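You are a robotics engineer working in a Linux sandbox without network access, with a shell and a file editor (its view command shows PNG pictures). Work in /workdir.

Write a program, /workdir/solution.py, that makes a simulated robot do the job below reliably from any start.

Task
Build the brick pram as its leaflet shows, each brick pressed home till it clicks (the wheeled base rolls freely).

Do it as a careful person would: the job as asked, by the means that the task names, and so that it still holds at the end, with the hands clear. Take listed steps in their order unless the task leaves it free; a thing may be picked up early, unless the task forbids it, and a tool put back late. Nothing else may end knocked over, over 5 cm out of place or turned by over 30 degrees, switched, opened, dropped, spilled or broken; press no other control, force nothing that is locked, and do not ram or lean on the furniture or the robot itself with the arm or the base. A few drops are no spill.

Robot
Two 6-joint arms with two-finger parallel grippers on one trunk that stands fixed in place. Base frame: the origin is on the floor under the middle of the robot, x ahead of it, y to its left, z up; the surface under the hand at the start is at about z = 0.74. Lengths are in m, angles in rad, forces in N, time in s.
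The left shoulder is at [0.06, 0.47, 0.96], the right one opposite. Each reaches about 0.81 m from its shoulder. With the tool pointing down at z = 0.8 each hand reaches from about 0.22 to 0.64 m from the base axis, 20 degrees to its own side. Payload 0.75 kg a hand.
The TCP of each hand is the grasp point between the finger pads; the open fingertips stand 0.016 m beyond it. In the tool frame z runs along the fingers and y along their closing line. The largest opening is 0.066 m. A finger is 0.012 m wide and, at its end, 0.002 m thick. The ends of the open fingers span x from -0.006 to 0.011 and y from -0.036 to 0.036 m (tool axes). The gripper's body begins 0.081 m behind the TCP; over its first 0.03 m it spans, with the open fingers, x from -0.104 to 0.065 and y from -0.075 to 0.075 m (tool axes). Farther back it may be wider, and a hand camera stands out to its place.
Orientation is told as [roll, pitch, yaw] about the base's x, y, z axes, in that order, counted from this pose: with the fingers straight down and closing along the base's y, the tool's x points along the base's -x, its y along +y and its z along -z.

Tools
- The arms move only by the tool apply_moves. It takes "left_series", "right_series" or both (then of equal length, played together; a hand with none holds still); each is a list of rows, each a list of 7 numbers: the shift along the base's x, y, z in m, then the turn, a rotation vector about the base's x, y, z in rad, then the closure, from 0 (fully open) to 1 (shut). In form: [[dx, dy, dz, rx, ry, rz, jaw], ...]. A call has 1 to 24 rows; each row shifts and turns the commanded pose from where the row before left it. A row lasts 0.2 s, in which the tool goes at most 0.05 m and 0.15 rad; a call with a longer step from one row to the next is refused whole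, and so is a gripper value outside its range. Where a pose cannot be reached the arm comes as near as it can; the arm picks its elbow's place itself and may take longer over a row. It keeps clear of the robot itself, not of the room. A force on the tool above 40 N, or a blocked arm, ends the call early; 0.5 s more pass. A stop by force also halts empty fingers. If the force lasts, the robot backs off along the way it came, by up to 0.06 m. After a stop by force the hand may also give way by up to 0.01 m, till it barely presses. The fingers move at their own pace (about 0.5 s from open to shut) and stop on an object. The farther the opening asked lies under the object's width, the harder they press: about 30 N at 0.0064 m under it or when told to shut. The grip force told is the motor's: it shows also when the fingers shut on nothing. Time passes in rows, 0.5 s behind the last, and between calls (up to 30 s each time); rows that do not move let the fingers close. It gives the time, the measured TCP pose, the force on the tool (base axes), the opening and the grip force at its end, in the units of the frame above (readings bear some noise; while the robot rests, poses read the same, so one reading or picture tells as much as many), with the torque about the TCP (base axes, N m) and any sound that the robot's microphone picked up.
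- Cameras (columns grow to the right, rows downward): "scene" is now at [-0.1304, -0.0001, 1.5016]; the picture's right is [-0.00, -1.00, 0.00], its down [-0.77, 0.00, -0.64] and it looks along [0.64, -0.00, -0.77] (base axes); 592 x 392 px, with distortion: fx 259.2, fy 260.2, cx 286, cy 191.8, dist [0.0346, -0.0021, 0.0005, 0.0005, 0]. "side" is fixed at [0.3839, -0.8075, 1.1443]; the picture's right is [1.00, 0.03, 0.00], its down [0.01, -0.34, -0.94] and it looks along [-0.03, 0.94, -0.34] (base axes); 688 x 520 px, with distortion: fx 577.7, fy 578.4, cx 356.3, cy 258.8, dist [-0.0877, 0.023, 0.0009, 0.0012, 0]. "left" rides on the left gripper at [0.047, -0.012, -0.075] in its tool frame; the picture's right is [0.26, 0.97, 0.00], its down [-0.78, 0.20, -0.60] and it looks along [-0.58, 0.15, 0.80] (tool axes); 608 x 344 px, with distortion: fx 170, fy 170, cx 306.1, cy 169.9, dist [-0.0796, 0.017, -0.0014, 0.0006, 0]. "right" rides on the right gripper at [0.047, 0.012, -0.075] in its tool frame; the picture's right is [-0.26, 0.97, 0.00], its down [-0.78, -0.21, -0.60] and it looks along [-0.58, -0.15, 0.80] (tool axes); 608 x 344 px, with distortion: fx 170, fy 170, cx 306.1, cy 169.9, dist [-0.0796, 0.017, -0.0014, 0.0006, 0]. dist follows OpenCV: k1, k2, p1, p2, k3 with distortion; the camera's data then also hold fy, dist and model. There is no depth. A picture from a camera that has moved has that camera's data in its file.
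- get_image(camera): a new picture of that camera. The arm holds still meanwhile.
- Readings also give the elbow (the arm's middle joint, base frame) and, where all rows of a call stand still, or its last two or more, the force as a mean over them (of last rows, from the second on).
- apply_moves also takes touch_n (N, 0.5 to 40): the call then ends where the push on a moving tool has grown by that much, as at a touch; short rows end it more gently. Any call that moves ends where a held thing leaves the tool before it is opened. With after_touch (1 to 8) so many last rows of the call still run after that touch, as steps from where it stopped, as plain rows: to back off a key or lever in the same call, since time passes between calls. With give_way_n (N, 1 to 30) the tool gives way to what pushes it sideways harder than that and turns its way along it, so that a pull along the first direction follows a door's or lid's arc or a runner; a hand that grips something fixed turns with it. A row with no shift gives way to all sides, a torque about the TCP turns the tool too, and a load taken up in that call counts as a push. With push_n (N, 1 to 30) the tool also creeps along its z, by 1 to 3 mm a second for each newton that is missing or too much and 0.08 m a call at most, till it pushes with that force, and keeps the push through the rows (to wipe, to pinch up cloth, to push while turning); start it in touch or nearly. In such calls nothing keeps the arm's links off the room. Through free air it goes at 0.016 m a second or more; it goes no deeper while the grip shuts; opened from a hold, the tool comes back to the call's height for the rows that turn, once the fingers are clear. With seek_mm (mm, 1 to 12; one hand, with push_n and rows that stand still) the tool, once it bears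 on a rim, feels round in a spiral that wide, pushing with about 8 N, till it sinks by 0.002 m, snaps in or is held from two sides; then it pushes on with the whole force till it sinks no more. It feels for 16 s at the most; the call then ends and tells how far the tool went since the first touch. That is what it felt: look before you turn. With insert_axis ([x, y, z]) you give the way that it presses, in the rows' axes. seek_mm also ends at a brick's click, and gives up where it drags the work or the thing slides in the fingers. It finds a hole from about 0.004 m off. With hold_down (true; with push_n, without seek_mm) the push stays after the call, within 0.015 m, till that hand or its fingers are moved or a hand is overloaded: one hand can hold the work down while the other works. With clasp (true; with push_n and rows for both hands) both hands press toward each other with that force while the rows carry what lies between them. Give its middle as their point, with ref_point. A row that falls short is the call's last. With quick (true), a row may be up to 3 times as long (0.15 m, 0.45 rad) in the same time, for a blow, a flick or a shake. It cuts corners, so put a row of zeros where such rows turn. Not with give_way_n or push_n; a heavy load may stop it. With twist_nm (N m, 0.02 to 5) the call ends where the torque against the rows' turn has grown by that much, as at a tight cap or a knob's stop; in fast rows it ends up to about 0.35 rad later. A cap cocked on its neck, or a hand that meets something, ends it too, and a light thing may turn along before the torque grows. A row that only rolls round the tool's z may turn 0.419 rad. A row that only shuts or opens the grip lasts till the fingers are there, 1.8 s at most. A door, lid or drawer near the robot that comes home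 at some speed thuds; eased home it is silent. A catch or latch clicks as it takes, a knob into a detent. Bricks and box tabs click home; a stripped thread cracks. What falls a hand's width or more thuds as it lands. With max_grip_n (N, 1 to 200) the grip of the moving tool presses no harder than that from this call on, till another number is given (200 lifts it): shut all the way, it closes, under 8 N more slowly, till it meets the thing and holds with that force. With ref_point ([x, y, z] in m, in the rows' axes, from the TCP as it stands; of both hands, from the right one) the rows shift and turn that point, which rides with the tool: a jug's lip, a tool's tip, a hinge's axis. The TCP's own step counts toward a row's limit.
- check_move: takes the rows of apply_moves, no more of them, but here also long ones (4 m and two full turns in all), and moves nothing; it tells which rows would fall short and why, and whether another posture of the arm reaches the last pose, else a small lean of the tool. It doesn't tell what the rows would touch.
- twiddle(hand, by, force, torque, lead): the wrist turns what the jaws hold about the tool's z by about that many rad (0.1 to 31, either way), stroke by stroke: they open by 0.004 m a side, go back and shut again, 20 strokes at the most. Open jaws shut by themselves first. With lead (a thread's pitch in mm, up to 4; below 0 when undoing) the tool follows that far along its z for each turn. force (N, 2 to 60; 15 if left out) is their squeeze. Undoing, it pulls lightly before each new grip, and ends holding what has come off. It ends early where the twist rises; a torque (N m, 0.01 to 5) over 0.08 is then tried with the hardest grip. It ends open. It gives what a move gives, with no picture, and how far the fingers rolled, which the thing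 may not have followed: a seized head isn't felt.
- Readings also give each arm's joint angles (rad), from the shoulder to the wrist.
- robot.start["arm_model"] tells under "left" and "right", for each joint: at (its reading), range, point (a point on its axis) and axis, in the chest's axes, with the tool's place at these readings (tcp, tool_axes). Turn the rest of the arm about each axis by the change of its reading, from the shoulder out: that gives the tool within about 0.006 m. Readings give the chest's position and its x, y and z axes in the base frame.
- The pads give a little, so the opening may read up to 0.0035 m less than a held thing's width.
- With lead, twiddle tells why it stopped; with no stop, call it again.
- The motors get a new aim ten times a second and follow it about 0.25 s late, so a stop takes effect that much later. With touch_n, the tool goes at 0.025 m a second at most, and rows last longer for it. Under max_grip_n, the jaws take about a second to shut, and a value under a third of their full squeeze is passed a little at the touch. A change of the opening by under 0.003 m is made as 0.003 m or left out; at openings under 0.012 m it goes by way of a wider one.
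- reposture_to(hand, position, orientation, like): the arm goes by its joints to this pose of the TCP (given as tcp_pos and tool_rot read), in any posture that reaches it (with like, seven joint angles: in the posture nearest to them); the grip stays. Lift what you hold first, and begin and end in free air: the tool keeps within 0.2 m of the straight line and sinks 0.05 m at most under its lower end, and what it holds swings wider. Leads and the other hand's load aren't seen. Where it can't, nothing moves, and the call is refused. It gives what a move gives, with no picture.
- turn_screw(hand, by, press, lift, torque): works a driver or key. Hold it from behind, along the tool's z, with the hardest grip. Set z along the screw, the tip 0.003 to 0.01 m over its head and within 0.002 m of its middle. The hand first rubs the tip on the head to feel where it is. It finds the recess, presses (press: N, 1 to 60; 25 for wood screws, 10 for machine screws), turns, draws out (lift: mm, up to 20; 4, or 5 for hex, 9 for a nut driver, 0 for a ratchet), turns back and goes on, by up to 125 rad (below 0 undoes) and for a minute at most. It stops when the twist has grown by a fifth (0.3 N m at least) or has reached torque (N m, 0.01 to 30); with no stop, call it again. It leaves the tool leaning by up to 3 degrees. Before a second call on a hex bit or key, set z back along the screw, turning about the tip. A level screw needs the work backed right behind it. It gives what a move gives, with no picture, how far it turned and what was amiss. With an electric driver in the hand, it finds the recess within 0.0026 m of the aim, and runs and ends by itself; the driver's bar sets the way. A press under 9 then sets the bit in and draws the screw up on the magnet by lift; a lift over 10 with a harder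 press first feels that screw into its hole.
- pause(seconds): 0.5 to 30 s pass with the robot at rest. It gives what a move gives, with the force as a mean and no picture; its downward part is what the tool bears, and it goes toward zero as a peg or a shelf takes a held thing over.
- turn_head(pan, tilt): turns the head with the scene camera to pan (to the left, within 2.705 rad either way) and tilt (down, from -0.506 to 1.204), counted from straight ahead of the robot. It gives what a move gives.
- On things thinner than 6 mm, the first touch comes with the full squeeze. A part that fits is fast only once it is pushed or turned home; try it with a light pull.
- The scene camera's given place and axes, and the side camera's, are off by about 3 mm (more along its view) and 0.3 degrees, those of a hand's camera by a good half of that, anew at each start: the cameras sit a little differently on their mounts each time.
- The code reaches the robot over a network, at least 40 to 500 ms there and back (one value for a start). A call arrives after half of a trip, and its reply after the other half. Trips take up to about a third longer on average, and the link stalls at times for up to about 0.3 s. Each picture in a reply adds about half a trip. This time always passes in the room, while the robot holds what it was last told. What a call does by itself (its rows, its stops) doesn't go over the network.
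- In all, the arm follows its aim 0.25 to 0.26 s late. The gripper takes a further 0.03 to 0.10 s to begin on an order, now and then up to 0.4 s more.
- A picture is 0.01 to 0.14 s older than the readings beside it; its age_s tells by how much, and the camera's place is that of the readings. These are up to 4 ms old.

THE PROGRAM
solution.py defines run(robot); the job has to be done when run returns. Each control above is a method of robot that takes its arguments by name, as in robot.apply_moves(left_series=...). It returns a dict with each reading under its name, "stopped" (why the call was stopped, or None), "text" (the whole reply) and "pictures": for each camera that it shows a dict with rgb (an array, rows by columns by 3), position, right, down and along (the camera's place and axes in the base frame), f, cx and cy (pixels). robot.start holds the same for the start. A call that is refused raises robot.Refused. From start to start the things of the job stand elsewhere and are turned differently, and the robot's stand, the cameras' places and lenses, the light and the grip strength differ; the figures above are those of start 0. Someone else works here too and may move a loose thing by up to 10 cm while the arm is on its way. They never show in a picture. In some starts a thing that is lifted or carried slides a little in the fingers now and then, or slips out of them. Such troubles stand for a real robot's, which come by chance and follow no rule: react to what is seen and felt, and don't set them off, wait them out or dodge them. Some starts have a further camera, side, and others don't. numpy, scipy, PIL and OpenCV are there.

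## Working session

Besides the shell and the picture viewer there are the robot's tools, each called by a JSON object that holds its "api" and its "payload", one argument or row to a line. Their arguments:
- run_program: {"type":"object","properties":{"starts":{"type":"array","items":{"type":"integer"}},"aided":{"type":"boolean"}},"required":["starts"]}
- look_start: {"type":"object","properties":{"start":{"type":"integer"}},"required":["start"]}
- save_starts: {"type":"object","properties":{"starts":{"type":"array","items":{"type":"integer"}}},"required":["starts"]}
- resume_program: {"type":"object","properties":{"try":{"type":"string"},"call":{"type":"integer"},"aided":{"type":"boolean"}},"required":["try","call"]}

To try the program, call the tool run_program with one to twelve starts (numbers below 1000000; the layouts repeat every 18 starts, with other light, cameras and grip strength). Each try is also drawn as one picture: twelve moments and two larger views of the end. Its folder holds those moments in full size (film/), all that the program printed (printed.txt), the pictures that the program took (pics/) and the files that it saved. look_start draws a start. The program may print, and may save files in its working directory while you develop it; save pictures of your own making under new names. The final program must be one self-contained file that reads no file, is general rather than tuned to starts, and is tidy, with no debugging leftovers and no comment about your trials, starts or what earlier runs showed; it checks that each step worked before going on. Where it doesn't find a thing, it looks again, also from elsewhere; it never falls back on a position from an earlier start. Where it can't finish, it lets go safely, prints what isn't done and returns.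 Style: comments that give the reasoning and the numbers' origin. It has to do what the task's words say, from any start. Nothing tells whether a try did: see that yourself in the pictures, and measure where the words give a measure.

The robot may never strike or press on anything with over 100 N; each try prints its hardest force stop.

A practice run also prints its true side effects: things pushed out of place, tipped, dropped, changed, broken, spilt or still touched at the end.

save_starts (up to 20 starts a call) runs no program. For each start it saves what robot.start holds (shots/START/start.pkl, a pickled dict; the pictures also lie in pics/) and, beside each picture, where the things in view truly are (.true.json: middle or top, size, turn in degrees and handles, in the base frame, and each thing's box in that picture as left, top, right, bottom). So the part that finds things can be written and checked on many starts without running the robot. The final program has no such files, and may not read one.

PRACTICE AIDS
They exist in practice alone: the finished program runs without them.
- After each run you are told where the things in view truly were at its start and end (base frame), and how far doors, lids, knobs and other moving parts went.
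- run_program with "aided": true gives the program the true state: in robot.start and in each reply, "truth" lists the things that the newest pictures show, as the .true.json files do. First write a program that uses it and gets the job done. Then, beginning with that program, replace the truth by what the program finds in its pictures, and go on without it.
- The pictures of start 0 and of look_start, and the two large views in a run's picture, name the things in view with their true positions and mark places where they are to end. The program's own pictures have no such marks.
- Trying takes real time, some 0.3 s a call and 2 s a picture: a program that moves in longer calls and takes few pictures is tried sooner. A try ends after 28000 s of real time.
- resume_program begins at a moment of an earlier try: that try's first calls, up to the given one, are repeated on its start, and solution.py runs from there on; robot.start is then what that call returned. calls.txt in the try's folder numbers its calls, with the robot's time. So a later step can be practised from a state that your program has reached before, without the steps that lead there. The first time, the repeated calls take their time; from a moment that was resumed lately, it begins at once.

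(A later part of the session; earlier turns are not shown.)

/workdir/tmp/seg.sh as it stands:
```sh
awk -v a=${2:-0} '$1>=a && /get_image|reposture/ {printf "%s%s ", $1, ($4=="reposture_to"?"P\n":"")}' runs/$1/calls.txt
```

```bash
cd /workdir; cat src/h_skills.py
```

```text
# ---------------------------------------------------------------------------------------------
# Picking up and putting down
# ---------------------------------------------------------------------------------------------

CARRY_HEIGHT = 0.04     # over the loose bricks, yet so low that one that slips stays near
NEAR = 0.03             # fingertips this high over a thing are safe from the readings' errors


def tolerance(x, y, z, *angles):
    """From millimetres and degrees."""
    return np.r_[np.array([x, y, z]) * MM, np.array(angles) * DEG]


def find_again(view, shapes, T, radii=(0.035,), guesses=()):
    """The pose of a known thing, with one of these shapes, within a few centimetres of T or near
    one of the further guesses."""
    fits, yaws = [], np.arange(-15, 16, 5) * DEG
    for shape in shapes:
        for guess in [spot(view, shape, T, yaws, radius).pose for radius in radii] + [T, *guesses]:
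            seen = locate(view, shape, guess, spread(6 * MM, 4 * DEG))
            fits.append((support(view, shape, seen), shape, seen))
    found, shape, seen = max(fits, key=lambda fit: (fit[0] - 0.3).sum())
    if found.mean() < 0.4:
        raise Setback("it is not where it was")
    return count_studs(view, shape, seen)


def identify(view, item, kinds, level, slant):
    """From afar, bricks of one colour look alike and a fallen one like an upright one.  From
    close by, the colour suggests what lies there and the edges decide, as gloss can wash a
    colour out.  Gives the kind, its pose as seen and the level pose that it was sought from."""
    foot, guesses = pose(p=(*item.middle()[:2], level)), []
    for kind in dict.fromkeys(kinds):
        for rest in rests(kind):
            span = 360 // len(symmetries(kind)) if abs(rest[2, 2]) > 0.9 else 360
            for first in range(0, span, 90):
                yaws = np.arange(first, min(span, first + 90), 15) * DEG
                guesses.append((kind, spot(view, SHAPES[kind], foot @ rest, yaws, 0.03)))
    least = max(0.6 * max(sighting.score for _, sighting in guesses), 20)
    guesses = [(kind, spot(view, SHAPES[kind], rough.pose, np.arange(-9, 10, 3) * DEG, 0.006).pose)
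               for kind, rough in guesses if rough.score > least]
    shifts = [0] if guesses else [0, -0.012, 0.012]
    guesses += [(item.kind, moved(item.pose, (x, y, 0))) for x in shifts for y in shifts]
    fits = []
    for kind, guess in guesses:
        shape, upright = SHAPES[kind], guess[2, 2] > 0.9
        sigma = spread(6 * MM, slant) + np.r_[0, 0, 0, np.abs(guess[2, :2]) * 5 * DEG, 0]
        try:
            seen = count_studs(view, shape, locate(view, shape, guess, sigma))
            found, holes = support(view, shape, seen), support(view, shape, seen, [STUD_HOLE])
            colour = spot(view, shape, seen, [0], MM)
        except Setback:
            continue
        # The holes in the studs of an upright brick show plainly, unless it is black.
        if upright and kind.colour != "dark" and (holes - 0.6).sum() < 0:
            continue
        if found.mean() > 0.52 - 0.25 * min(colour.fill + 0.4, 0):
            likely = 1 if upright else 0.4      # few bricks have fallen over
            fits.append((likely * (found - 0.6).sum() + 0.02 * colour.score, kind, seen, guess))
    return max(fits, key=lambda fit: fit[0])[1:] if fits else None


class Approach:
    """Guides the empty hand to the planned grip on a thing."""

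    def __init__(self, table, plan, shape, T):
        self.table, self.hand, self.grip = table, plan.hand, plan.grip
        self.shape, self.pose, self.up = shape, T, T[2, :3]
        # A brick on the board's edge or loose on the pram may lie aslant, and then tells nothing
        # of where down is.
        sides = [table.inside_board(corner) for corner in apply(T, shape.corners())]
        self.riding = plan.item is not table.pram and plan.item.riding
        self.level = (min(sides) > 3 * MM or max(sides) < -3 * MM) and not self.riding
        # A level frame between the fingertips: x toward the camera, y along the closing line.
        self.tips = pose(turn(Y * -self.grip.tilt) @ np.diag([1, -1, -1]), TIP)

    def goal(self, height=0.0):
        return self.pose @ self.grip.tool @ self.tips @ pose(p=Z * height)

    def go(self, height, pace=0.012):
        self.hand.travel(self.goal(height) @ inverse(self.tips), pace=pace)

    def sight(self, height, again=True):
        """For Hand.line_up.  The thing may have been nudged sideways, but it lies as it did."""
        if again:
            view, guess = self.hand.look(), levelled(self.pose, self.up)
            seen = locate(view, self.shape, guess, spread(2.5 * MM, 2.5 * DEG))
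            self.pose = self.hand.register(seen, guess, level=False, axes=Z)
            if support(view, self.shape, self.pose).mean() < 0.4:
                raise Setback("it is no longer where it was")
        return self.goal(height), self.tips

    def come_near(self):
        hand = self.hand
        if hand.closure:
            hand.open_to(FULL_OPENING)
        near = self.goal(self.grip.entry + NEAR) @ inverse(self.tips)
        path = [moved(near, Z * 0.05), near]
        if hand.stretch(path[0]) > 0.595:
            path[0][:3, 3] -= 0.03 * unit(hand.kinematics.wrist(near) * (1, 1, 0))
        hand.travel(*path)

    def settle(self):
        """Goes to just over the studs."""
        above = self.grip.entry + STUD_HEIGHT + 4 * MM
        self.go(above)
        self.sight(above)
        if not self.hand.line_up(lambda again: self.sight(above, again), 0,
                                 tolerance(2.3, 1.7, 2.3, 2, 2.3, 2.3), 4):
            raise Setback("the hand does not settle over it")


class Pickup(Approach):
    """Takes a loose brick or the pram."""

    def __init__(self, table, plan):
        self.item, self.is_pram = plan.item, plan.item is table.pram
        thing = (table.pram, table.pram_pose) if self.is_pram else (plan.item.shape, plan.item.pose)
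        super().__init__(table, plan, *thing)

    def run(self):
        hand, grip = self.hand, self.grip
        self.table.rider = None     # if this fails, the pram has to be reviewed anew
        self.come_near()
        seen = self.recognise() if self.is_pram or self.item.inspected else self.inspect()
        self.pose = hand.register(seen, self.pose, self.level)
        self.up = self.pose[2, :3]
        self.settle()
        if grip.opening < FULL_OPENING:
            hand.open_to(grip.opening)
        else:
            self.thread()
        self.go(0, pace=0.004)
        self.sight(0)
        depth = 0.65 if grip.entry < 6 * MM else 1.1
        if not hand.line_up(lambda again: self.sight(0, again), 0,
                            tolerance(1.6, 2.3, depth, 2, 2.3, 3), 4):
            raise Setback("the fingers do not get down beside it")
        miss, _ = hand.miss(self.goal(), self.tips)
        hand.open_to(0)
        if abs(hand.width + MM - grip.width) > 3 * MM:      # the pads give by about 1 mm
            raise Setback("the fingers did not close on it")
        # The pads have centred it and set it square to their closing line.
        hand.held = nudged(self.tips, -miss * (1, 0, 1, 0, 1, 0)) @ inverse(self.tips) \
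            @ inverse(grip.tool)
        hand.docked = self.riding

    def recognise(self):
        """Gives the pose of the pram or of a brick that has been inspected.  That holds for one
        try, since the fingers may upset it."""
        if not self.is_pram:
            self.item.inspected = False
        view, shapes = self.hand.look(), self.table.pram_shapes() if self.is_pram else [self.shape]
        seen = find_again(view, shapes, self.pose)
        self.shape = max(shapes, key=lambda shape: (support(view, shape, seen) - 0.5).sum())
        return seen

    def inspect(self):
        """Looks whether the brick is what and where the survey took it to be, if need be from
        farther aside, where gloss does not wash it out.  Black studs are so faint that a plate
        counts as fallen only if it looks so from all sides.  Gives its pose."""
        hand, item = self.hand, self.item
        kinds = [slot.kind for slot in self.table.missing() if slot.kind.colour == item.kind.colour]
        fit = None
        for aside in (0, 0.03, 0.03):
            tool = moved(hand.tool, unit(hand.tool[:3, 0] * (1, 1, 0)) * aside)
            if aside and self.table.is_clear(self.grip, tool @ inverse(self.grip.tool), item, 0.01):
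                hand.travel(tool)
            fit = identify(hand.look(), item, kinds, self.table.level(item.middle()),
                           (4 if self.level else 7) * DEG) or fit
            if fit and (item.kind.colour != "dark" or fit[1][2, 2] > 0.9):
                break
        if not fit:
            self.table.phantoms.append(item)
            raise Setback("it is not where it was")
        kind, seen, resting = fit
        seen, resting = min(((seen @ same, resting @ same) for same in symmetries(kind)),
                            key=lambda pair: -np.trace(pair[0][:3, :3].T @ item.pose[:3, :3]))
        as_planned = kind == item.kind and np.linalg.norm(offset(item.pose, seen)[3:]) < 30 * DEG
        found = self.item = Item(kind, resting, inspected=not as_planned)
        found.pose = moved(resting, (item.middle() - found.middle()) * (1, 1, 0))
        self.table.items = [found] + [other for other in self.table.items if other is not item]
        if not as_planned:
            raise Setback(f"from close by it is a {kind.name} that lies otherwise")
        self.pose = found.pose
        return seen

    def thread(self):
        """Across four studs the open fingers have only 1.2 mm to spare on each side."""
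        inside, drop = self.grip.entry - 2 * MM, 6 * MM
        for _ in range(6):
            self.hand.line_up(lambda again: self.sight(inside, again), drop,
                              tolerance(1.6, 0.45, 1.2, 1, 2, 1.4), 4)
            miss, _ = self.hand.miss(self.goal(inside), self.tips)
            self.hand.sink(self.goal(), self.tips, miss[2] + 1.5 * MM)
            miss, _ = self.hand.miss(*self.sight(inside))
            if miss[2] < 0.8 * MM and abs(miss[1]) < 1.8 * MM:
                return
            self.go(inside + drop)
            self.sight(inside)
        raise Setback("the fingers do not get over its ends")


def check_hold(hand, grip):
    if hand.width < grip.width - 4 * MM:
        hand.held = None
        raise Setback("it slipped out of the fingers")


def let_go(hand, opening):
    hand.ease()
    hand.open_to(opening)
    hand.held, hand.docked = None, False
    hand.rise(0.03)


def lift_off(hand):
    """Raises what has been gripped to the height for carrying, or off the pram."""
    hand.rise(max(BOARD_Z + CARRY_HEIGHT + 0.012 - hand.tool[2, 3], 0.025))
    hand.docked = False


def lower(hand, grip):
    """Lowers the held thing till it stands, by feel, as that height is known only roughly."""
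    for _ in range(20):
        check_hold(hand, grip)
        height = hand.tool[2, 3]
        hand.travel(moved(hand.tool, Z * -4 * MM), pace=0.003)
        if hand.tool[2, 3] > height - 1.3 * MM:
            break


def put_down(hand, grip, goal):
    lift_off(hand)
    tool = goal @ inverse(hand.held)
    here = hand.tool
    height = max(here[2, 3], tool[2, 3] + CARRY_HEIGHT)
    hand.travel(moved(here, Z * (height - here[2, 3])), moved(tool, Z * (height - tool[2, 3])),
                pace=0.025)
    hand.travel(moved(tool, Z * 10 * MM), pace=0.012)
    lower(hand, grip)
    let_go(hand, grip.opening)


# ---------------------------------------------------------------------------------------------
# Fitting a brick
# ---------------------------------------------------------------------------------------------

# Studs enter a brick only within about 0.65 mm of the right place; it then drops by 0.9 mm.
CATCH, DROP = 0.65 * MM, 0.9 * MM
LANDING = 0.55 * MM     # the scatter of a brick's place as it is set down
ERRORS = np.linspace(-1.5, 1.5, 61) * MM    # that the camera may make along the pram


def catches(error):
    """The chance that the studs catch a brick that is so far off."""
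    return 0.8 * np.exp(-(error / CATCH) ** 4)


def bell(value, width):
    return np.exp(-0.5 * (value / width) ** 2)


class Fitting:
    """Takes the held brick to its slot and presses it home."""

    def __init__(self, table, plan):
        self.table, self.hand, self.grip, self.slot = table, plan.hand, plan.grip, plan.slot
        self.shape, self.gripped = SHAPES[plan.slot.kind], plan.hand.held
        self.pram_pose, self.pram_support = table.pram_pose, 0.7
        # Turns the brick's frame so that it has the pram's axes when the brick is in place.
        self.square = pose(plan.goal[:3, :3].T @ table.pram_pose[:3, :3])
        # The camera's error, as measured on bricks that had gone home: it is larger when it looks
        # along the pram, and the edge of a neighbour draws that of the brick.
        self.usual_error = (0.5 * self.slot.abuts - 0.35 * self.slot.tips_pram) * MM
        self.likelihoods = bell(ERRORS - self.usual_error,
                                (0.4 if self.slot.closing[1] else 0.3) * MM)
        self.clicks, self.pops = plan.hand.clicks, plan.hand.pops
        # The brick is set down on the side away from any neighbour and slid across the pram, by
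        # this much more than the camera says.
        self.side = np.sign(self.slot.pose[1, 3]) or 1
        self.doubt = (1.8 if self.slot.slim else 1.0) * MM
        # Heights are seen up to 1.3 mm off, so they are judged against those seen on the studs.
        self.heights, self.hand_on_studs = [], plan.hand.read_pose[2, 3]
        self.perches = 0        # how often the brick has come to rest too high

    @property
    def on_studs(self):
        return np.median(self.heights or [STUD_HEIGHT])

    def seat(self, height=0.0):
        return self.pram_pose @ pose(p=self.slot.pose[:3, 3] + Z * height)

    def carried(self):
        return self.hand.held @ self.square

    def gap(self):
        return offset(self.seat(), self.hand.tool @ self.carried())

    def clicked(self):
        return self.hand.clicks > self.clicks

    def sunk(self):
        gap = self.gap()
        return np.linalg.norm(gap[:2]) < 2.5 * MM \
            and -2.5 * MM < gap[2] < max(STUD_HEIGHT / 2, self.on_studs - 2.6 * MM)

    def see_brick(self, view):
        """Each fit starts from the pose in which the brick was gripped, or the small errors of
        fit upon fit would add up.  A brick that has slid in the fingers is sought afresh."""
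        hand, shape = self.hand, self.shape
        view.screens = [(self.table.pram, self.pram_pose, 0)]
        guess = hand.tool @ self.gripped
        seen = locate(view, shape, guess, spread(1.5 * MM, 2.5 * DEG))
        if np.linalg.norm(offset(guess, seen)[:3]) > 2.5 * MM \
                or support(view, shape, seen).mean() < 0.5:
            seen = max(seen, locate(view, shape, seen, spread(4 * MM, 6 * DEG)),
< truncated lines 318-381 >
...)
        path = [moved(over, unit(away) * min(0.1, np.linalg.norm(away))), over]
        if np.linalg.norm(away) > 0.18:
            path.insert(0, moved(over, unit(away) * 0.16 + Z * (hand.tool[2, 3] - over[2, 3])))
        hand.travel(*path, pace=0.03)
        check_hold(hand, self.grip)
        view = hand.look()
        view.blind = np.maximum(view.blind, view.silhouette(self.shape, self.see_brick(view)))
        self.pram_pose = hand.register(find_again(view, [pram], self.pram_pose), self.pram_pose)

    def sight(self, place):
        """For Hand.line_up, toward a place that is given from the seat."""
        def sight(again):
            if again:
                self.look()
            return nudged(self.seat(), place), self.carried()
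        return sight

    def come_down(self):
        """To just over the neighbours, then past them to just over the studs."""
        berth = self.slot.berth
        for height, aside in ((BRICK + 11 * MM if berth.any() else 17 * MM, 2.1 * MM),
                              (10 * MM, 0.9 * MM)):
            place = np.r_[berth * (aside + self.doubt), height, 0, 0, 0]
            self.hand.travel(nudged(self.seat(), place) @ inverse(self.carried()), pace=0.008)
            self.look()
            if not self.hand.line_up(self.sight(place), 0, tolerance(1.4, 1.4, 3, 1.7, 1.7, 2), 4):
                raise Setback("the brick does not settle over its place")

    def waist(self):
        """How the brick moves over the pram as the waist turns."""
        return self.hand.response(self.seat(), self.carried())[:, WAIST]

    def swing(self):
        """The turn of the waist that takes a brick 3 mm toward the neighbour that guides it.  The
        pram rolls back from it, and that leaves the brick two seams off, which the studs catch."""
        return 3 * MM / self.waist()[0] if self.slot.abuts else 0.0

    def line_up(self):
        """Along x the brick has to be right before it touches, since the pram then rolls along
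        with it; the aim is the place with the best chance after the tries so far."""
        slot, waist = self.slot, self.waist()
        ahead = ERRORS[np.argmax(bell(ERRORS[:, None] - ERRORS, LANDING) @ self.likelihoods)]
        aside = self.side * (self.doubt + 0.9 * MM)
        # Its top leans away from a neighbour that it slides toward, so as not to meet it early.
        place = np.array([ahead, aside, STUD_HEIGHT, -slot.berth[1] * 1.5 * DEG, 0,
                          aside * waist[5] / waist[1]])
        # A turn may put the outermost studs off by 0.25 mm sideways and by 0.35 mm in height.
        span = (slot.extent - 0.99) * PITCH / 2
        limits = tolerance(0.45, 0.9, 1.5, 1, 1, 5)
        limits[3:] = np.minimum(limits[3:], MM * np.r_[0.35 / span[::-1], 0.25 / span.max()])
        if slot.abuts:
            place -= self.swing() * waist
            place[0], place[4], limits[0] = -0.8 * MM, 0.5 * DEG, 0.8 * MM
        return self.hand.line_up(self.sight(place), 3.4 * MM, limits, 4)

    def set_down(self, swing=0.0):
        """Lowers the brick till it bears lightly.  Gives whether the pram stays level."""
        hand, load = self.hand, 1.5 if self.slot.overhangs else 2.5
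        clearance = max(0, hand.read_pose[2, 3] - self.hand_on_studs)
        hand.docked, self.clicks = True, hand.clicks
        hand.sink(self.seat(), self.carried(), clearance - 0.8 * MM, swing)
        hand.bear(load)
        return self.look()

    def touch(self):
        """Gives whether the brick has come to rest on its studs, with a chance to be caught."""
        self.hand_on_studs = self.hand.read_pose[2, 3] - (self.gap()[2] - self.on_studs)
        level, gap = self.set_down(self.swing()), self.gap()
        if level and gap[2] < -3 * MM:
            self.hand.docked = False
            raise Misfit("there is nothing under the brick")
        if gap[2] > STUD_HEIGHT + (1.8 if self.slot.berth.any() else 2.4) * MM:
            self.perches += 1   # on a neighbour, or on a brick that is not home
            self.likelihoods *= 1 - catches(gap[0] - ERRORS)
            return False
        chance = catches(gap[0] - ERRORS) @ self.likelihoods / self.likelihoods.sum()
        return level and (chance > 0.1 or gap[2] < self.on_studs - DROP
                          or self.slot.abuts and gap[0] > 0)

    def slide(self):
        """Slides the brick across the studs, which the waist does at a constant height.  Gives
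        whether it dropped in or stuck there."""
        hand, side, waist = self.hand, self.side, self.waist()[1]
        first = gap = self.gap()
        if self.heights and abs(gap[1]) < self.doubt and gap[2] < self.on_studs - DROP:
            return True
        edge = hand.edges()[int(side * waist > 0), WAIST]
        slack, strain = (hand.angles - hand.aim)[WAIST] + edge, 0.0
        # The arm bends by 3 or 4 mm before a brick begins to slide.
        while strain < 6 * MM and side * gap[1] > 0.2 * MM - self.doubt:
            if abs(gap[1]) > self.doubt or strain > 0:
                self.heights.append(gap[2])
            step = np.clip(side * gap[1] + self.doubt, MM, 1.8 * MM)
            hand.urge(WAIST, slack - side * step / waist)
            if not self.look():
                return False
            last, gap = gap, self.gap()
            slack, strain = 0, strain + step - side * (last[1] - gap[1])
            if abs(gap[1]) < self.doubt and gap[2] < first[2] - 0.6 * DROP:
                return True
        if abs(gap[1]) < self.doubt and strain >= 6 * MM:
            return True
        self.likelihoods *= 1 - catches((first[0] + gap[0]) / 2 - ERRORS)
        return False

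    def lift(self):
        """Raises the brick a little.  Gives whether it came free; if the studs have entered, the
        pram comes along."""
        hand = self.hand
        start = max(hand.read_pose[2, 3], self.hand_on_studs - 2 * MM)
        hand.move([hand.slack_aim(1)], pace=0.012)
        for wanted in (2 * MM, 4 * MM, 6 * MM, 8 * MM):
            for _ in range(12):
                if hand.read_pose[2, 3] < start + wanted:
                    hand.urge(SHOULDER, -0.004)
            level, gap = self.look(), self.gap()
            if level and gap[2] > self.on_studs + 1.8 * MM or np.abs(gap[:2]).max() > PITCH / 2:
                hand.docked = False
                return True
            if wanted > 5 * MM and gap[2] < self.on_studs:
                break
        if level is None:       # a pram that hung on the brick would have stayed in view
            hand.docked = False
            raise Setback("the pram has rolled away")
        return False

    def press(self):
        """Presses harder step by step till the click, short of the robot's stop at 40 N; a stud
        takes up to 4.5 N.  Gives whether the brick went down.  The long bricks of the handle are
        only pressed so far that they stay on, which the flat plate does by itself.  The pads
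        begin to slide at about 29 N, so over the wheels the click is left to the review, too."""
        hand, start, slot = self.hand, self.hand.read_pose, self.slot
        if slot.tips_pram:
            if slot.kind.height == BRICK:
                hand.push(start, 3)
            return self.look() and abs(self.gap()[0] - self.usual_error) < CATCH \
                and -2.5 * MM < self.gap()[2] < self.on_studs - 0.7 * DROP
        hardest = min(40, 12 + 4.5 * slot.studs)
        for load in (3, 5.5, 5.5) if slot.overhangs else np.linspace(4 + slot.studs, hardest, 6):
            if hand.push(start, load) or not self.look() or hand.force > 33 \
                    or self.sunk() and (self.clicked() or slot.over_wheels):
                break
        return self.sunk()

    def come_free(self):
        """Lifts the brick for another try.  One that is stuck on its studs is pressed instead."""
        for _ in range(2):
            if self.lift():
                return True
            self.set_down()
            if np.linalg.norm(self.gap()[:2]) < 2.5 * MM:
                self.press()
                break
        return False

    def leave(self):
        """The brick is left for review if no click was heard, as happens between two calls, or
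        if anything was heard coming loose."""
        hand, grip = self.hand, self.grip
        sunk = self.sunk()
        # Beside the pink plate the fingertips stand between studs and have little room.
        let_go(hand, grip.width + 3.5 * MM if self.slot.kind == PINK_PLATE else grip.opening)
        if sunk and self.clicked() and hand.pops == self.pops and not self.slot.tips_pram:
            self.table.fill(self.slot)


class Review(Approach):
    """Looks after a brick that may have been left on the pram without a click.  If it is in its
    slot, the fingertips press it home from above, where they cannot slip along it."""

    LEVEL = 8 * DEG     # a brick that is home may be seen to lean by half of this

    def __init__(self, table, plan):
        self.slot = plan.slot
        super().__init__(table, plan, table.pram_shapes()[1], table.pram_pose)
        # From the hood to the handle the closing line slopes, but the hand still goes down.
        self.tips = inverse(self.grip.tool) @ levelled(self.grip.tool @ self.tips)

    def view_pram(self):
        """A picture from right over the pram; from farther aside a finger would hide the brick."""
        hand = self.hand
        for last in (False, True):
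            view = hand.look()
            seen = find_again(view, self.table.pram_shapes(), self.pose)
            self.pose = hand.register(seen, self.pose)
            view.pose = hand.tool @ hand.mount
            if last or np.linalg.norm(hand.miss(self.goal(), self.tips)[0][:2]) < 5 * MM:
                return view
            self.go(NEAR)

    def find_brick(self):
        """The brick's pose in its slot's frame, or None if it is not near there."""
        table, kind, view = self.table, self.slot.kind, self.view_pram()
        seat = self.pose @ self.slot.pose

        def explains(brick):
            """The bricks beneath and its twin have like edges, so it must lie clear of them, and
            the pram must look more like one with it."""
            place = offset(seat, brick)
            middle = apply(inverse(self.pose) @ brick, np.array([Z * kind.height / 2]))
            if place[2] < -2 * MM and np.linalg.norm(place[:2]) < PITCH / 2 \
                    or table.pram.distance(middle)[0] < 0:
                return False
            view.screens = []
            shapes = pram_shape(table.built, (kind, inverse(self.pose) @ brick)), table.pram
            with_it, without = ((support(view, shape, self.pose) - 0.6).sum() for shape in shapes)
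            view.screens = [(table.pram, self.pose, 0)]
            return with_it > without and support(view, SHAPES[kind], brick).mean() > 0.55

        view.screens, raised = [(table.pram, self.pose, 0)], moved(seat, Z * 2 * MM)
        brick = locate(view, SHAPES[kind], raised, tolerance(0.5, 0.5, 2.5, 1, 1, 1))
        if explains(brick):
            return inverse(seat) @ brick
        # It may lie aslant with one side on the studs, or anywhere near.  Edges alone would be
        # found too easily then, so it has to show its colour too.
        fits = [locate(view, SHAPES[kind], nudged(seat, tolerance(0, 0, 4, 0, lean, 0)),
                       spread(3 * MM, 8 * DEG)) for lean in (-15, 15)]
        fit = identify(view, Item(kind, raised), [kind], seat[2, 3] + STUD_HEIGHT, 4 * DEG)
        fits = [brick for brick in fits + ([fit[1]] if fit else [])
                if explains(brick) and spot(view, SHAPES[kind], brick, [0], MM).fill > 0]
        return inverse(seat) @ fits[0] if fits else None

    def in_slot(self, brick):
        """Whether a push would take it home.  The handle may lean as a whole, and its plate may
        be cocked on the studs, by 14 degrees at most."""
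        lean = 14 * DEG if self.slot.kind == BLACK_PLATE else self.LEVEL
        return brick is not None and brick[2, 2] > np.cos(lean) \
            and np.linalg.norm(brick[:2, 3]) < (2.2 if self.slot.tips_pram else 1.5) * MM

    def run(self):
        table, hand = self.table, self.hand
        self.come_near()
        before = brick = self.find_brick()
        clicks, pops, firm = hand.clicks, hand.pops, False
        if self.in_slot(before):
            firm = self.press(before[2, 3] > STUD_HEIGHT / 4)
            brick = self.find_brick()
        # A brick whose click went unheard was flush before and stays silent now.  A round one is
        # seen up to 1.6 mm too high, but cannot have stopped half way.
        clicked = hand.clicks > clicks
        flush = STUD_HEIGHT / (1.8 if clicked or self.slot.studs == 1 else 2.5)
        if brick is None:
            table.doubtful = None
            raise Setback("it is not on the pram")
        # It is gripped again only where pushing is of no use, as a pull may undo what is beneath.
        home = brick[2, 3] < flush and brick[2, 2] > np.cos(self.LEVEL)
        if not self.in_slot(brick) or firm and not home:
            table.rider = self.slot.pose @ brick
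        elif firm and hand.pops == pops and (clicked or before[2, 3] < flush):
            table.fill(self.slot)

    def forces(self, stands_high):
        """A big brick that stands high gets a last push that is quick enough to get past the
        robot's stop at 40 N, and ends at 50 N."""
        if self.slot.overhangs:
            return (4, 6.5, 8.5, 14, 20, 27)[:2 + self.slot.studs]
        return ((10, 17, 24, 30) + ((50,) if stands_high else ()))[:1 + self.slot.studs // 2]

    def press(self, stands_high):
        """Presses till the click; the handle's long bricks get every push, as a click there may be
        a lower brick's.  Gives whether the pram bore it.  The fingers flex by 2 or 3 mm, so
        something is giving way if they read 5 mm too low."""
        hand, slot = self.hand, self.slot
        hand.open_to(self.grip.width)
        self.settle()
        limits = tolerance(1.2, 1, 1.5, 0.45, 2.3, 1.5) if slot.overhangs \
            else tolerance(0.8, 0.9, 1.5, 2.3, 2.3, 3)
        if not hand.line_up(lambda again: self.sight(0, again), 7 * MM, limits, 5):
            raise Setback("the fingertips do not settle over it")
        clicks = hand.clicks
        floor = hand.read_pose[2, 3] - hand.miss(self.goal(), self.tips)[0][2] - 5 * MM
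        hand.sink(self.goal(), self.tips, 3 * MM)
        hand.bear(2 if slot.overhangs else 3, floor)
        start = hand.read_pose
        for force in self.forces(stands_high):
            if hand.clicks > clicks and not slot.tips_pram or hand.read_pose[2, 3] < floor \
                    or hand.push(start, force, 0.003 if force < 40 else 0.012):
                break
        firm = hand.read_pose[2, 3] > floor
        hand.ease()
        hand.rise(NEAR)
        hand.open_to(FULL_OPENING)
        return firm
```

```bash
cd /workdir; cat src/i_main.py; ls runs/047_start101 runs/047_start103; cat runs/047_start101/printed.txt | head -40; echo; cat runs/047_start103/printed.txt
```

```text
# ---------------------------------------------------------------------------------------------
# The whole job
# ---------------------------------------------------------------------------------------------

MOST_PLANS = 20         # without getting on by a brick


class Builder:
    def __init__(self, robot):
        self.robot = robot
        self.hands = [Hand(robot, "left"), Hand(robot, "right")]
        self.table = Table()
        self.planner = Planner(self.table, self.hands)
        self.vain_searches = 0

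    def park(self):
        for hand in self.hands:
            if not hand.parked:
                hand.park()

    def survey(self):
        self.park()
        self.table.survey(View(self.robot.get_image(camera="scene")["pictures"]["scene"]))

    def search(self):
        """Looks for the next brick from over the board, and gives a plan for it.  If it is not
        there, it is sought by turns behind the pram and in its own slot."""
        table = self.table
        table.phantoms = []
        for hand in self.hands:
            for ahead in (0.04, 0.16):
                place = (min(table.board[:, 0].min() + ahead, 0.52),
                         hand.kinematics.points[SHOULDER, 1] / 2, CLEAR_Z + 0.03)
                hand.travel(pose(TOOL_DOWN, place))
                table.search(hand.look())
            hand.park()
            plan = self.planner.next_plan()
            if plan:
                return plan
        self.vain_searches += 1
        plan = self.vain_searches % 2 and self.planner.pram_aside()
        if plan:
            return plan
        table.doubtful, table.rider = table.missing()[0], None
        raise Setback("the brick is not in view or out of reach")

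    def carry_out(self, plan):
        if plan.slot and plan.item is self.table.pram:
            return Review(self.table, plan).run()
        Pickup(self.table, plan).run()
        if plan.slot:
            return Fitting(self.table, plan).run()
        put_down(plan.hand, plan.grip, plan.goal)
        if plan.item is self.table.pram:
            self.table.pram_pose = plan.goal
        else:
            self.table.doubtful = None

    def put_back(self, plan):
        """Takes a held brick up over the pram and back to the board."""
        hand, table, item = plan.hand, self.table, plan.item
        hand.ease()
        hand.rise(max(apply(table.pram_pose, table.pram.corners())[:, 2].max() + 0.04
                      - hand.tool[2, 3], 0.025))
        goal = item.pose
        if item.riding:
            spot = next(self.planner.free_spots(item, hand.kinematics.points[SHOULDER]),
                        goal[:3, 3])
            goal = self.planner.set_on(item, levelled(goal)[:3, :3], spot)
        put_down(hand, plan.grip, goal)
        table.doubtful = None

    def tidy_up(self, plan):
        """After a setback: sets down what is held and takes the hand away."""
        hand = plan.hand
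        try:
            if hand.held is not None and hand.width > plan.grip.width - 4 * MM:
                if not hand.docked and plan.item is not self.table.pram:
                    return self.put_back(plan)
                lower(hand, plan.grip)
        except SETBACKS as setback:
            print(f"It could not be put back: {setback}.")
        let_go(hand, max(hand.width, plan.grip.opening))

    def work(self):
        """Makes one plan and carries it out."""
        self.survey()
        plan = self.planner.next_plan() or self.search()
        corrections = plan.hand.lean, plan.hand.bias
        try:
            self.carry_out(plan)
        except SETBACKS as setback:
            kind = BASE if plan.item is self.table.pram else plan.item.kind
            self.planner.failures.append((plan.hand, kind, plan.grip))
            self.tidy_up(plan)
            plan.hand.lean, plan.hand.bias = corrections    # a false sighting may have spoilt them
            if isinstance(setback, Misfit) and not self.table.doubtful:
                self.table.doubt_last()
            raise

    def run(self):
        self.robot.turn_head(pan=0.0, tilt=0.98)    # the middle of the table, from the head
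        most, plans = 0, 0
        while self.table.missing() and plans < MOST_PLANS:
            slot = self.table.missing()[0]
            try:
                self.work()
            except SETBACKS as setback:
                print(f"Setback at the {slot}: {setback}.")
            plans = 0 if len(self.table.built) > most else plans + 1
            most = max(most, len(self.table.built))
        try:
            self.park()
        except SETBACKS as setback:
            print(f"The hands could not be parked: {setback}.")
        missing = self.table.missing()
        print("Not fitted: " + ", ".join(map(str, missing)) if missing else "The pram is built.")


def run(robot):
    Builder(robot).run()
runs/047_start101:
calls.txt
film
film.png
pics
printed.txt
solution.py

runs/047_start103:
calls.txt
film
film.png
pics
printed.txt
solution.py
Fitted the blue 2x4 of step 2.
Setback at the white 2x4 of step 2: it is not where it was.
Setback at the white 2x4 of step 2: it is not where it was.
Setback at the white 2x4 of step 2: the pram is not in view.
Setback at the white 2x4 of step 2: the pram is not in view.
Setback at the white 2x4 of step 2: the pram is not in view.
Setback at the white 2x4 of step 2: the pram is not in view.
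Setback at the white 2x4 of step 2: the pram is not in view.
Setback at the white 2x4 of step 2: the pram is not in view.
Setback at the white 2x4 of step 2: the pram is not in view.
Setback at the white 2x4 of step 2: the pram is not in view.
Setback at the white 2x4 of step 2: the pram is not in view.
Setback at the white 2x4 of step 2: the pram is not in view.
Setback at the white 2x4 of step 2: the pram is not in view.
Setback at the white 2x4 of step 2: the pram is not in view.
Setback at the white 2x4 of step 2: the pram is not in view.
Setback at the white 2x4 of step 2: the pram is not in view.
Setback at the white 2x4 of step 2: the pram is not in view.
Setback at the white 2x4 of step 2: the pram is not in view.
Setback at the white 2x4 of step 2: the pram is not in view.
Setback at the white 2x4 of step 2: the pram is not in view.
Not fitted: white 2x4 of step 2, blue 2x4 of step 2, pink 2x2 plate of step 3, white 2x2 of step 3, blue 1x4 of step 4, blue 1x4 of step 4, red 2x4 of step 5, red 2x4 of step 6, red slope of step 7, yellow round of step 8, yellow round of step 8, yellow 1x4 of step 9, black 1x4 plate of step 10

Fitted the blue 2x4 of step 2.
Fitted the white 2x4 of step 2.
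Setback at the blue 2x4 of step 2: it is not where it was.
Fitted the blue 2x4 of step 2.
Fitted the pink 2x2 plate of step 3.
Fitted the white 2x2 of step 3.
Fitted the blue 1x4 of step 4.
Fitted the blue 1x4 of step 4.
Fitted the red 2x4 of step 5.
Fitted the red 2x4 of step 6.
Fitted the red slope of step 7.
Setback at the yellow round of step 8: too little of it is in view.
Fitted the yellow round of step 8.
Fitted the yellow round of step 8.
Fitted the yellow 1x4 of step 9.
Fitted the black 1x4 plate of step 10.
The pram is built.
```

```bash
cd /workdir; sed -n 316,384p src/h_skills.py; sh tmp/seg.sh 047_start101 0; echo; sh tmp/seg.sh 047_start103 0 | tail -12; cat tmp/show.py tmp/crop.py
```

```text
                or support(view, shape, seen).mean() < 0.5:
            seen = max(seen, locate(view, shape, seen, spread(4 * MM, 6 * DEG)),
                       key=lambda T: support(view, shape, T).mean())
            self.gripped = inverse(hand.tool) @ seen
        hand.held = inverse(hand.tool) @ seen
        view.screens = [(shape, seen, 0.7 * MM)]
        return seen

    def tipped(self):
        """The poses of a pram that has tipped under the brick, or hangs from it by its handle."""
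        angles = (-8, 8, 16, 24) if self.hand.docked and self.slot.overhangs else ()
        return [self.hand.tool @ self.carried() @ pose(turn(Y * angle * DEG))
                @ pose(p=-self.slot.pose[:3, 3] - Z * STUD_HEIGHT) for angle in angles]

    def look(self):
        """Measures brick and pram.  Gives whether the pram stands on its four wheels, as a brick
        that touches it may tip it or lift it, or None if it is not found then."""
        hand, pram = self.hand, self.table.pram
        check_hold(hand, self.grip)
        try:
            view = hand.look()
            self.see_brick(view)
            seen = locate(view, pram, self.pram_pose, spread(2.5 * MM, 2 * DEG))
            if support(view, pram, seen).mean() < 0.85 * self.pram_support:
                seen = find_again(view, [pram], self.table.pram_pose, (0.03, 0.07), self.tipped())
            self.pram_support = max(support(view, pram, seen).mean(), 0.6)
        except Setback:
            if hand.docked:
                return None
            raise
        self.table.pram_pose = levelled(seen)
        self.table.pram_pose[2, 3] = BOARD_Z + DECK_HEIGHT
        self.pram_pose = seen if hand.docked else hand.register(seen, self.table.pram_pose, axes=Z)
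        return self.pram_pose[2, 2] > np.cos(3 * DEG)

    def run(self):
        self.table.doubtful = self.slot
        if self.hand.docked and not self.come_free():   # it was gripped on the pram
            return self.leave()
        self.come_near()
        self.come_down()
        for _ in range(14):
            if self.table.wheel_margin() < WHEEL_MARGIN \
                    or self.hand.stretch(self.hand.tool) > LONGEST_STRETCH + 0.008:
                raise Setback("the pram has rolled too far")
            if not self.line_up():
                continue
            if self.touch() and self.slide() and self.press() or not self.come_free():
                return self.leave()
            if self.perches > 2:
                break
        raise Misfit("the brick does not go onto its studs")

    def come_near(self):
        """Carries the brick low as far as it can, then over the pram, and finds that."""
        hand, pram = self.hand, self.table.pram
        lift_off(hand)
        check_hold(hand, self.grip)
        view = hand.look()
        seen, view.screens = self.see_brick(view), []
        counted = count_studs(view, self.shape, seen)
        if counted is not seen:
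            self.gripped = hand.held = inverse(hand.tool) @ counted
        height = max(pram.corners()[:, 2].max() - self.slot.pose[2, 3], 0) + 24 * MM
        over = self.seat(height) @ inverse(self.carried())
        away = (hand.tool[:3, 3] - over[:3, 3]) * (1, 1, 0)
        path = [moved(over, unit(away) * min(0.1, np.linalg.norm(away))), over]
        if np.linalg.norm(away) > 0.18:
            path.insert(0, moved(over, unit(away) * 0.16 + Z * (hand.tool[2, 3] - over[2, 3])))
3P
 5P
 6 9 11 14 16 18 32P
 33 35 37 40 43 45 47 49 52 58 60 62 64 66 68 70 72 74 80P
 81 84 86 88 95P
 96 99 101 104 106 108 111 113 115 117 119 122 124 128 130 132 134 136 138 140 142 144 158 162 167 180P
 181 182 183 184 185 186 187 188 189 190 191 192 193 194 195 196 197 198 
 584 587 589 592 595 597 599 601 603 605 610 615 617 619 621 625 628 633 635 637 639 641 643 645 651P
 652 655 657 659 661 663 666 669 671 673 676 681 683 685 687 691 694 696 700 704 706 710 714 716 718 720 724 727 730 733 735 737 739 741 743 745 747 749 754 757 760 762 764 766 768 772 775 777 782 784 786 788 790 792 794 800P
 801 803 805 808 811 814 816 818 823 828 830 832 834 836 838 844P
 845 848 853P
 854 856 859 861 873 876P
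 877 880 882 885 888 890 892 894 896 901 908 910 912 914 916 918 920 922 927 932 937 942 945 947 949 951 953 955 957 963P
 964 968 970 973 976 979 981 983 996P
 997 999 1001 1004 1007 1009 1011 1013 1018 1020 1022 1024 1026 1029 1033 1040 1042 1044 1046 1048 1050 1056P
 1057 1060 1063 1066 1078 1080P
 1081 1083 1085 1088 1091 1093 1095 1097 1099 1103 1105 1107 1109 1111 1115 1117 1119 1120 1125 1128 1131 1133 1134 1138 1144P
 1145 1148 1151 1164 1166P
 """show.py RUN:call RUN:call ... -> sheet of raw pictures"""
import sys; sys.path.insert(0,'/workdir/tmp')
from ov import *
ims=[]
for a in sys.argv[1:]:
    r,c=a.split(':'); run=glob.glob('runs/%s'%r.replace('s','_start'))[0]; m=PICS(run); c=min(m,key=lambda k:abs(k-int(c)))
    im=cv2.resize(cv2.imread(m[c]),(760,430)); cv2.putText(im,'%s:%d'%(r,c),(5,20),0,0.6,(0,255,255),2); ims.append(im)
if len(ims)%2: ims.append(ims[0]*0)
cv2.imwrite('tmp/a.png',np.vstack([np.hstack(ims[i:i+2]) for i in range(0,len(ims),2)]))
"""crop.py RUN calls... -> sheet of pictures, 3 a row"""
import sys; sys.path.insert(0,'/workdir/tmp')
from ov import *
run=glob.glob('runs/%s'%sys.argv[1].replace('s','_start'))[0]; m=PICS(run); ims=[]
for c in sys.argv[2:]:
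    c=min(m,key=lambda k:abs(k-int(c))); im=cv2.imread(m[c])
    im=im[120:270,200:420] if 'scene' in m[c] else im[20:230,150:458]
    im=cv2.resize(im,(560,382),interpolation=cv2.INTER_CUBIC); cv2.putText(im,'%d'%c,(5,20),0,0.6,(0,255,255),2); ims.append(im)
while len(ims)%3: ims.append(ims[0]*0)
cv2.imwrite('tmp/a.png',np.vstack([np.hstack(ims[i:i+3]) for i in range(0,len(ims),3)]))
```

View /workdir/runs/047_start101/film.png

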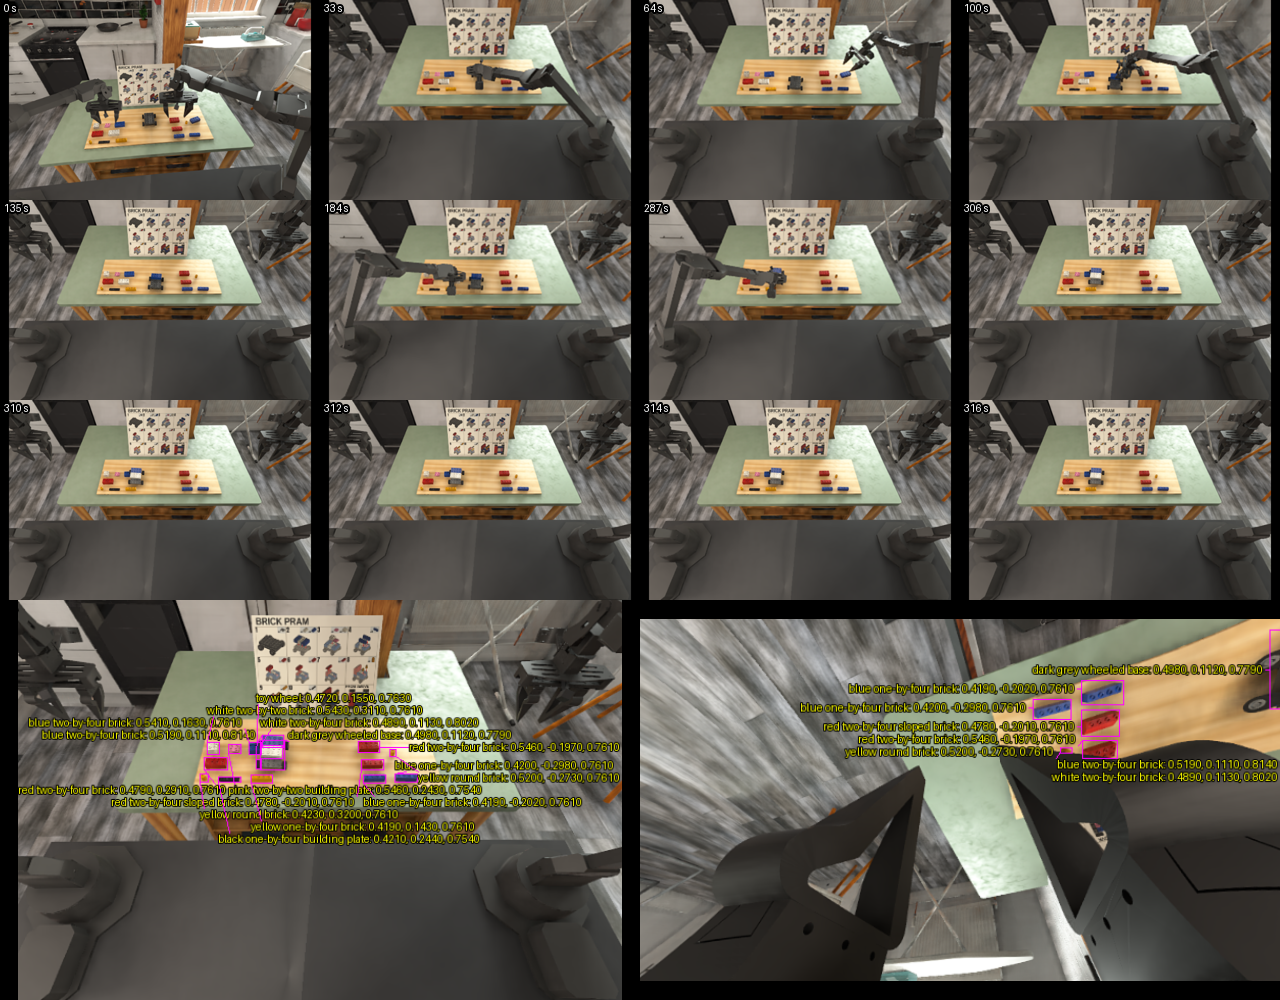

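```bash
cd /workdir; rm -f tmp/a.png; python3 tmp/show.py 047s101:88 047s101:122 047s101:136 047s101:140 047s101:144 047s101:158 047s101:162 047s101:167; sed -n 138,182p runs/047_start101/calls.txt | cut -c1-220
```

```text
138 228.8 s get_image
139 231.8 s apply_moves
140 232.2 s get_image
141 235.1 s apply_moves
142 235.6 s get_image
143 238.6 s apply_moves
144 239.0 s get_image
145 241.6 s apply_moves
146 243.1 s apply_moves
147 244.6 s apply_moves
148 246.2 s apply_moves
149 247.7 s apply_moves
150 249.2 s apply_moves
151 250.7 s apply_moves
152 252.3 s apply_moves
153 253.8 s apply_moves
154 255.3 s apply_moves
155 256.9 s apply_moves
156 258.4 s apply_moves
157 259.9 s apply_moves
158 260.4 s get_image
159 263.3 s apply_moves
160 264.8 s apply_moves
161 266.4 s apply_moves
162 266.9 s get_image
163 270.3 s apply_moves
164 271.6 s apply_moves
165 272.7 s apply_moves
166 274.0 s apply_moves
167 274.4 s get_image
168 276.9 s apply_moves
169 278.4 s apply_moves
170 279.8 s apply_moves
171 282.9 s apply_moves
172 285.8 s apply_moves
173 287.4 s apply_moves
174 288.7 s apply_moves
175 290.4 s apply_moves
176 291.8 s apply_moves
177 293.9 s apply_moves
178 299.6 s apply_moves
179 301.9 s apply_moves
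180 303.1 s reposture_to
181 303.5 s get_image
182 304.2 s get_image
```

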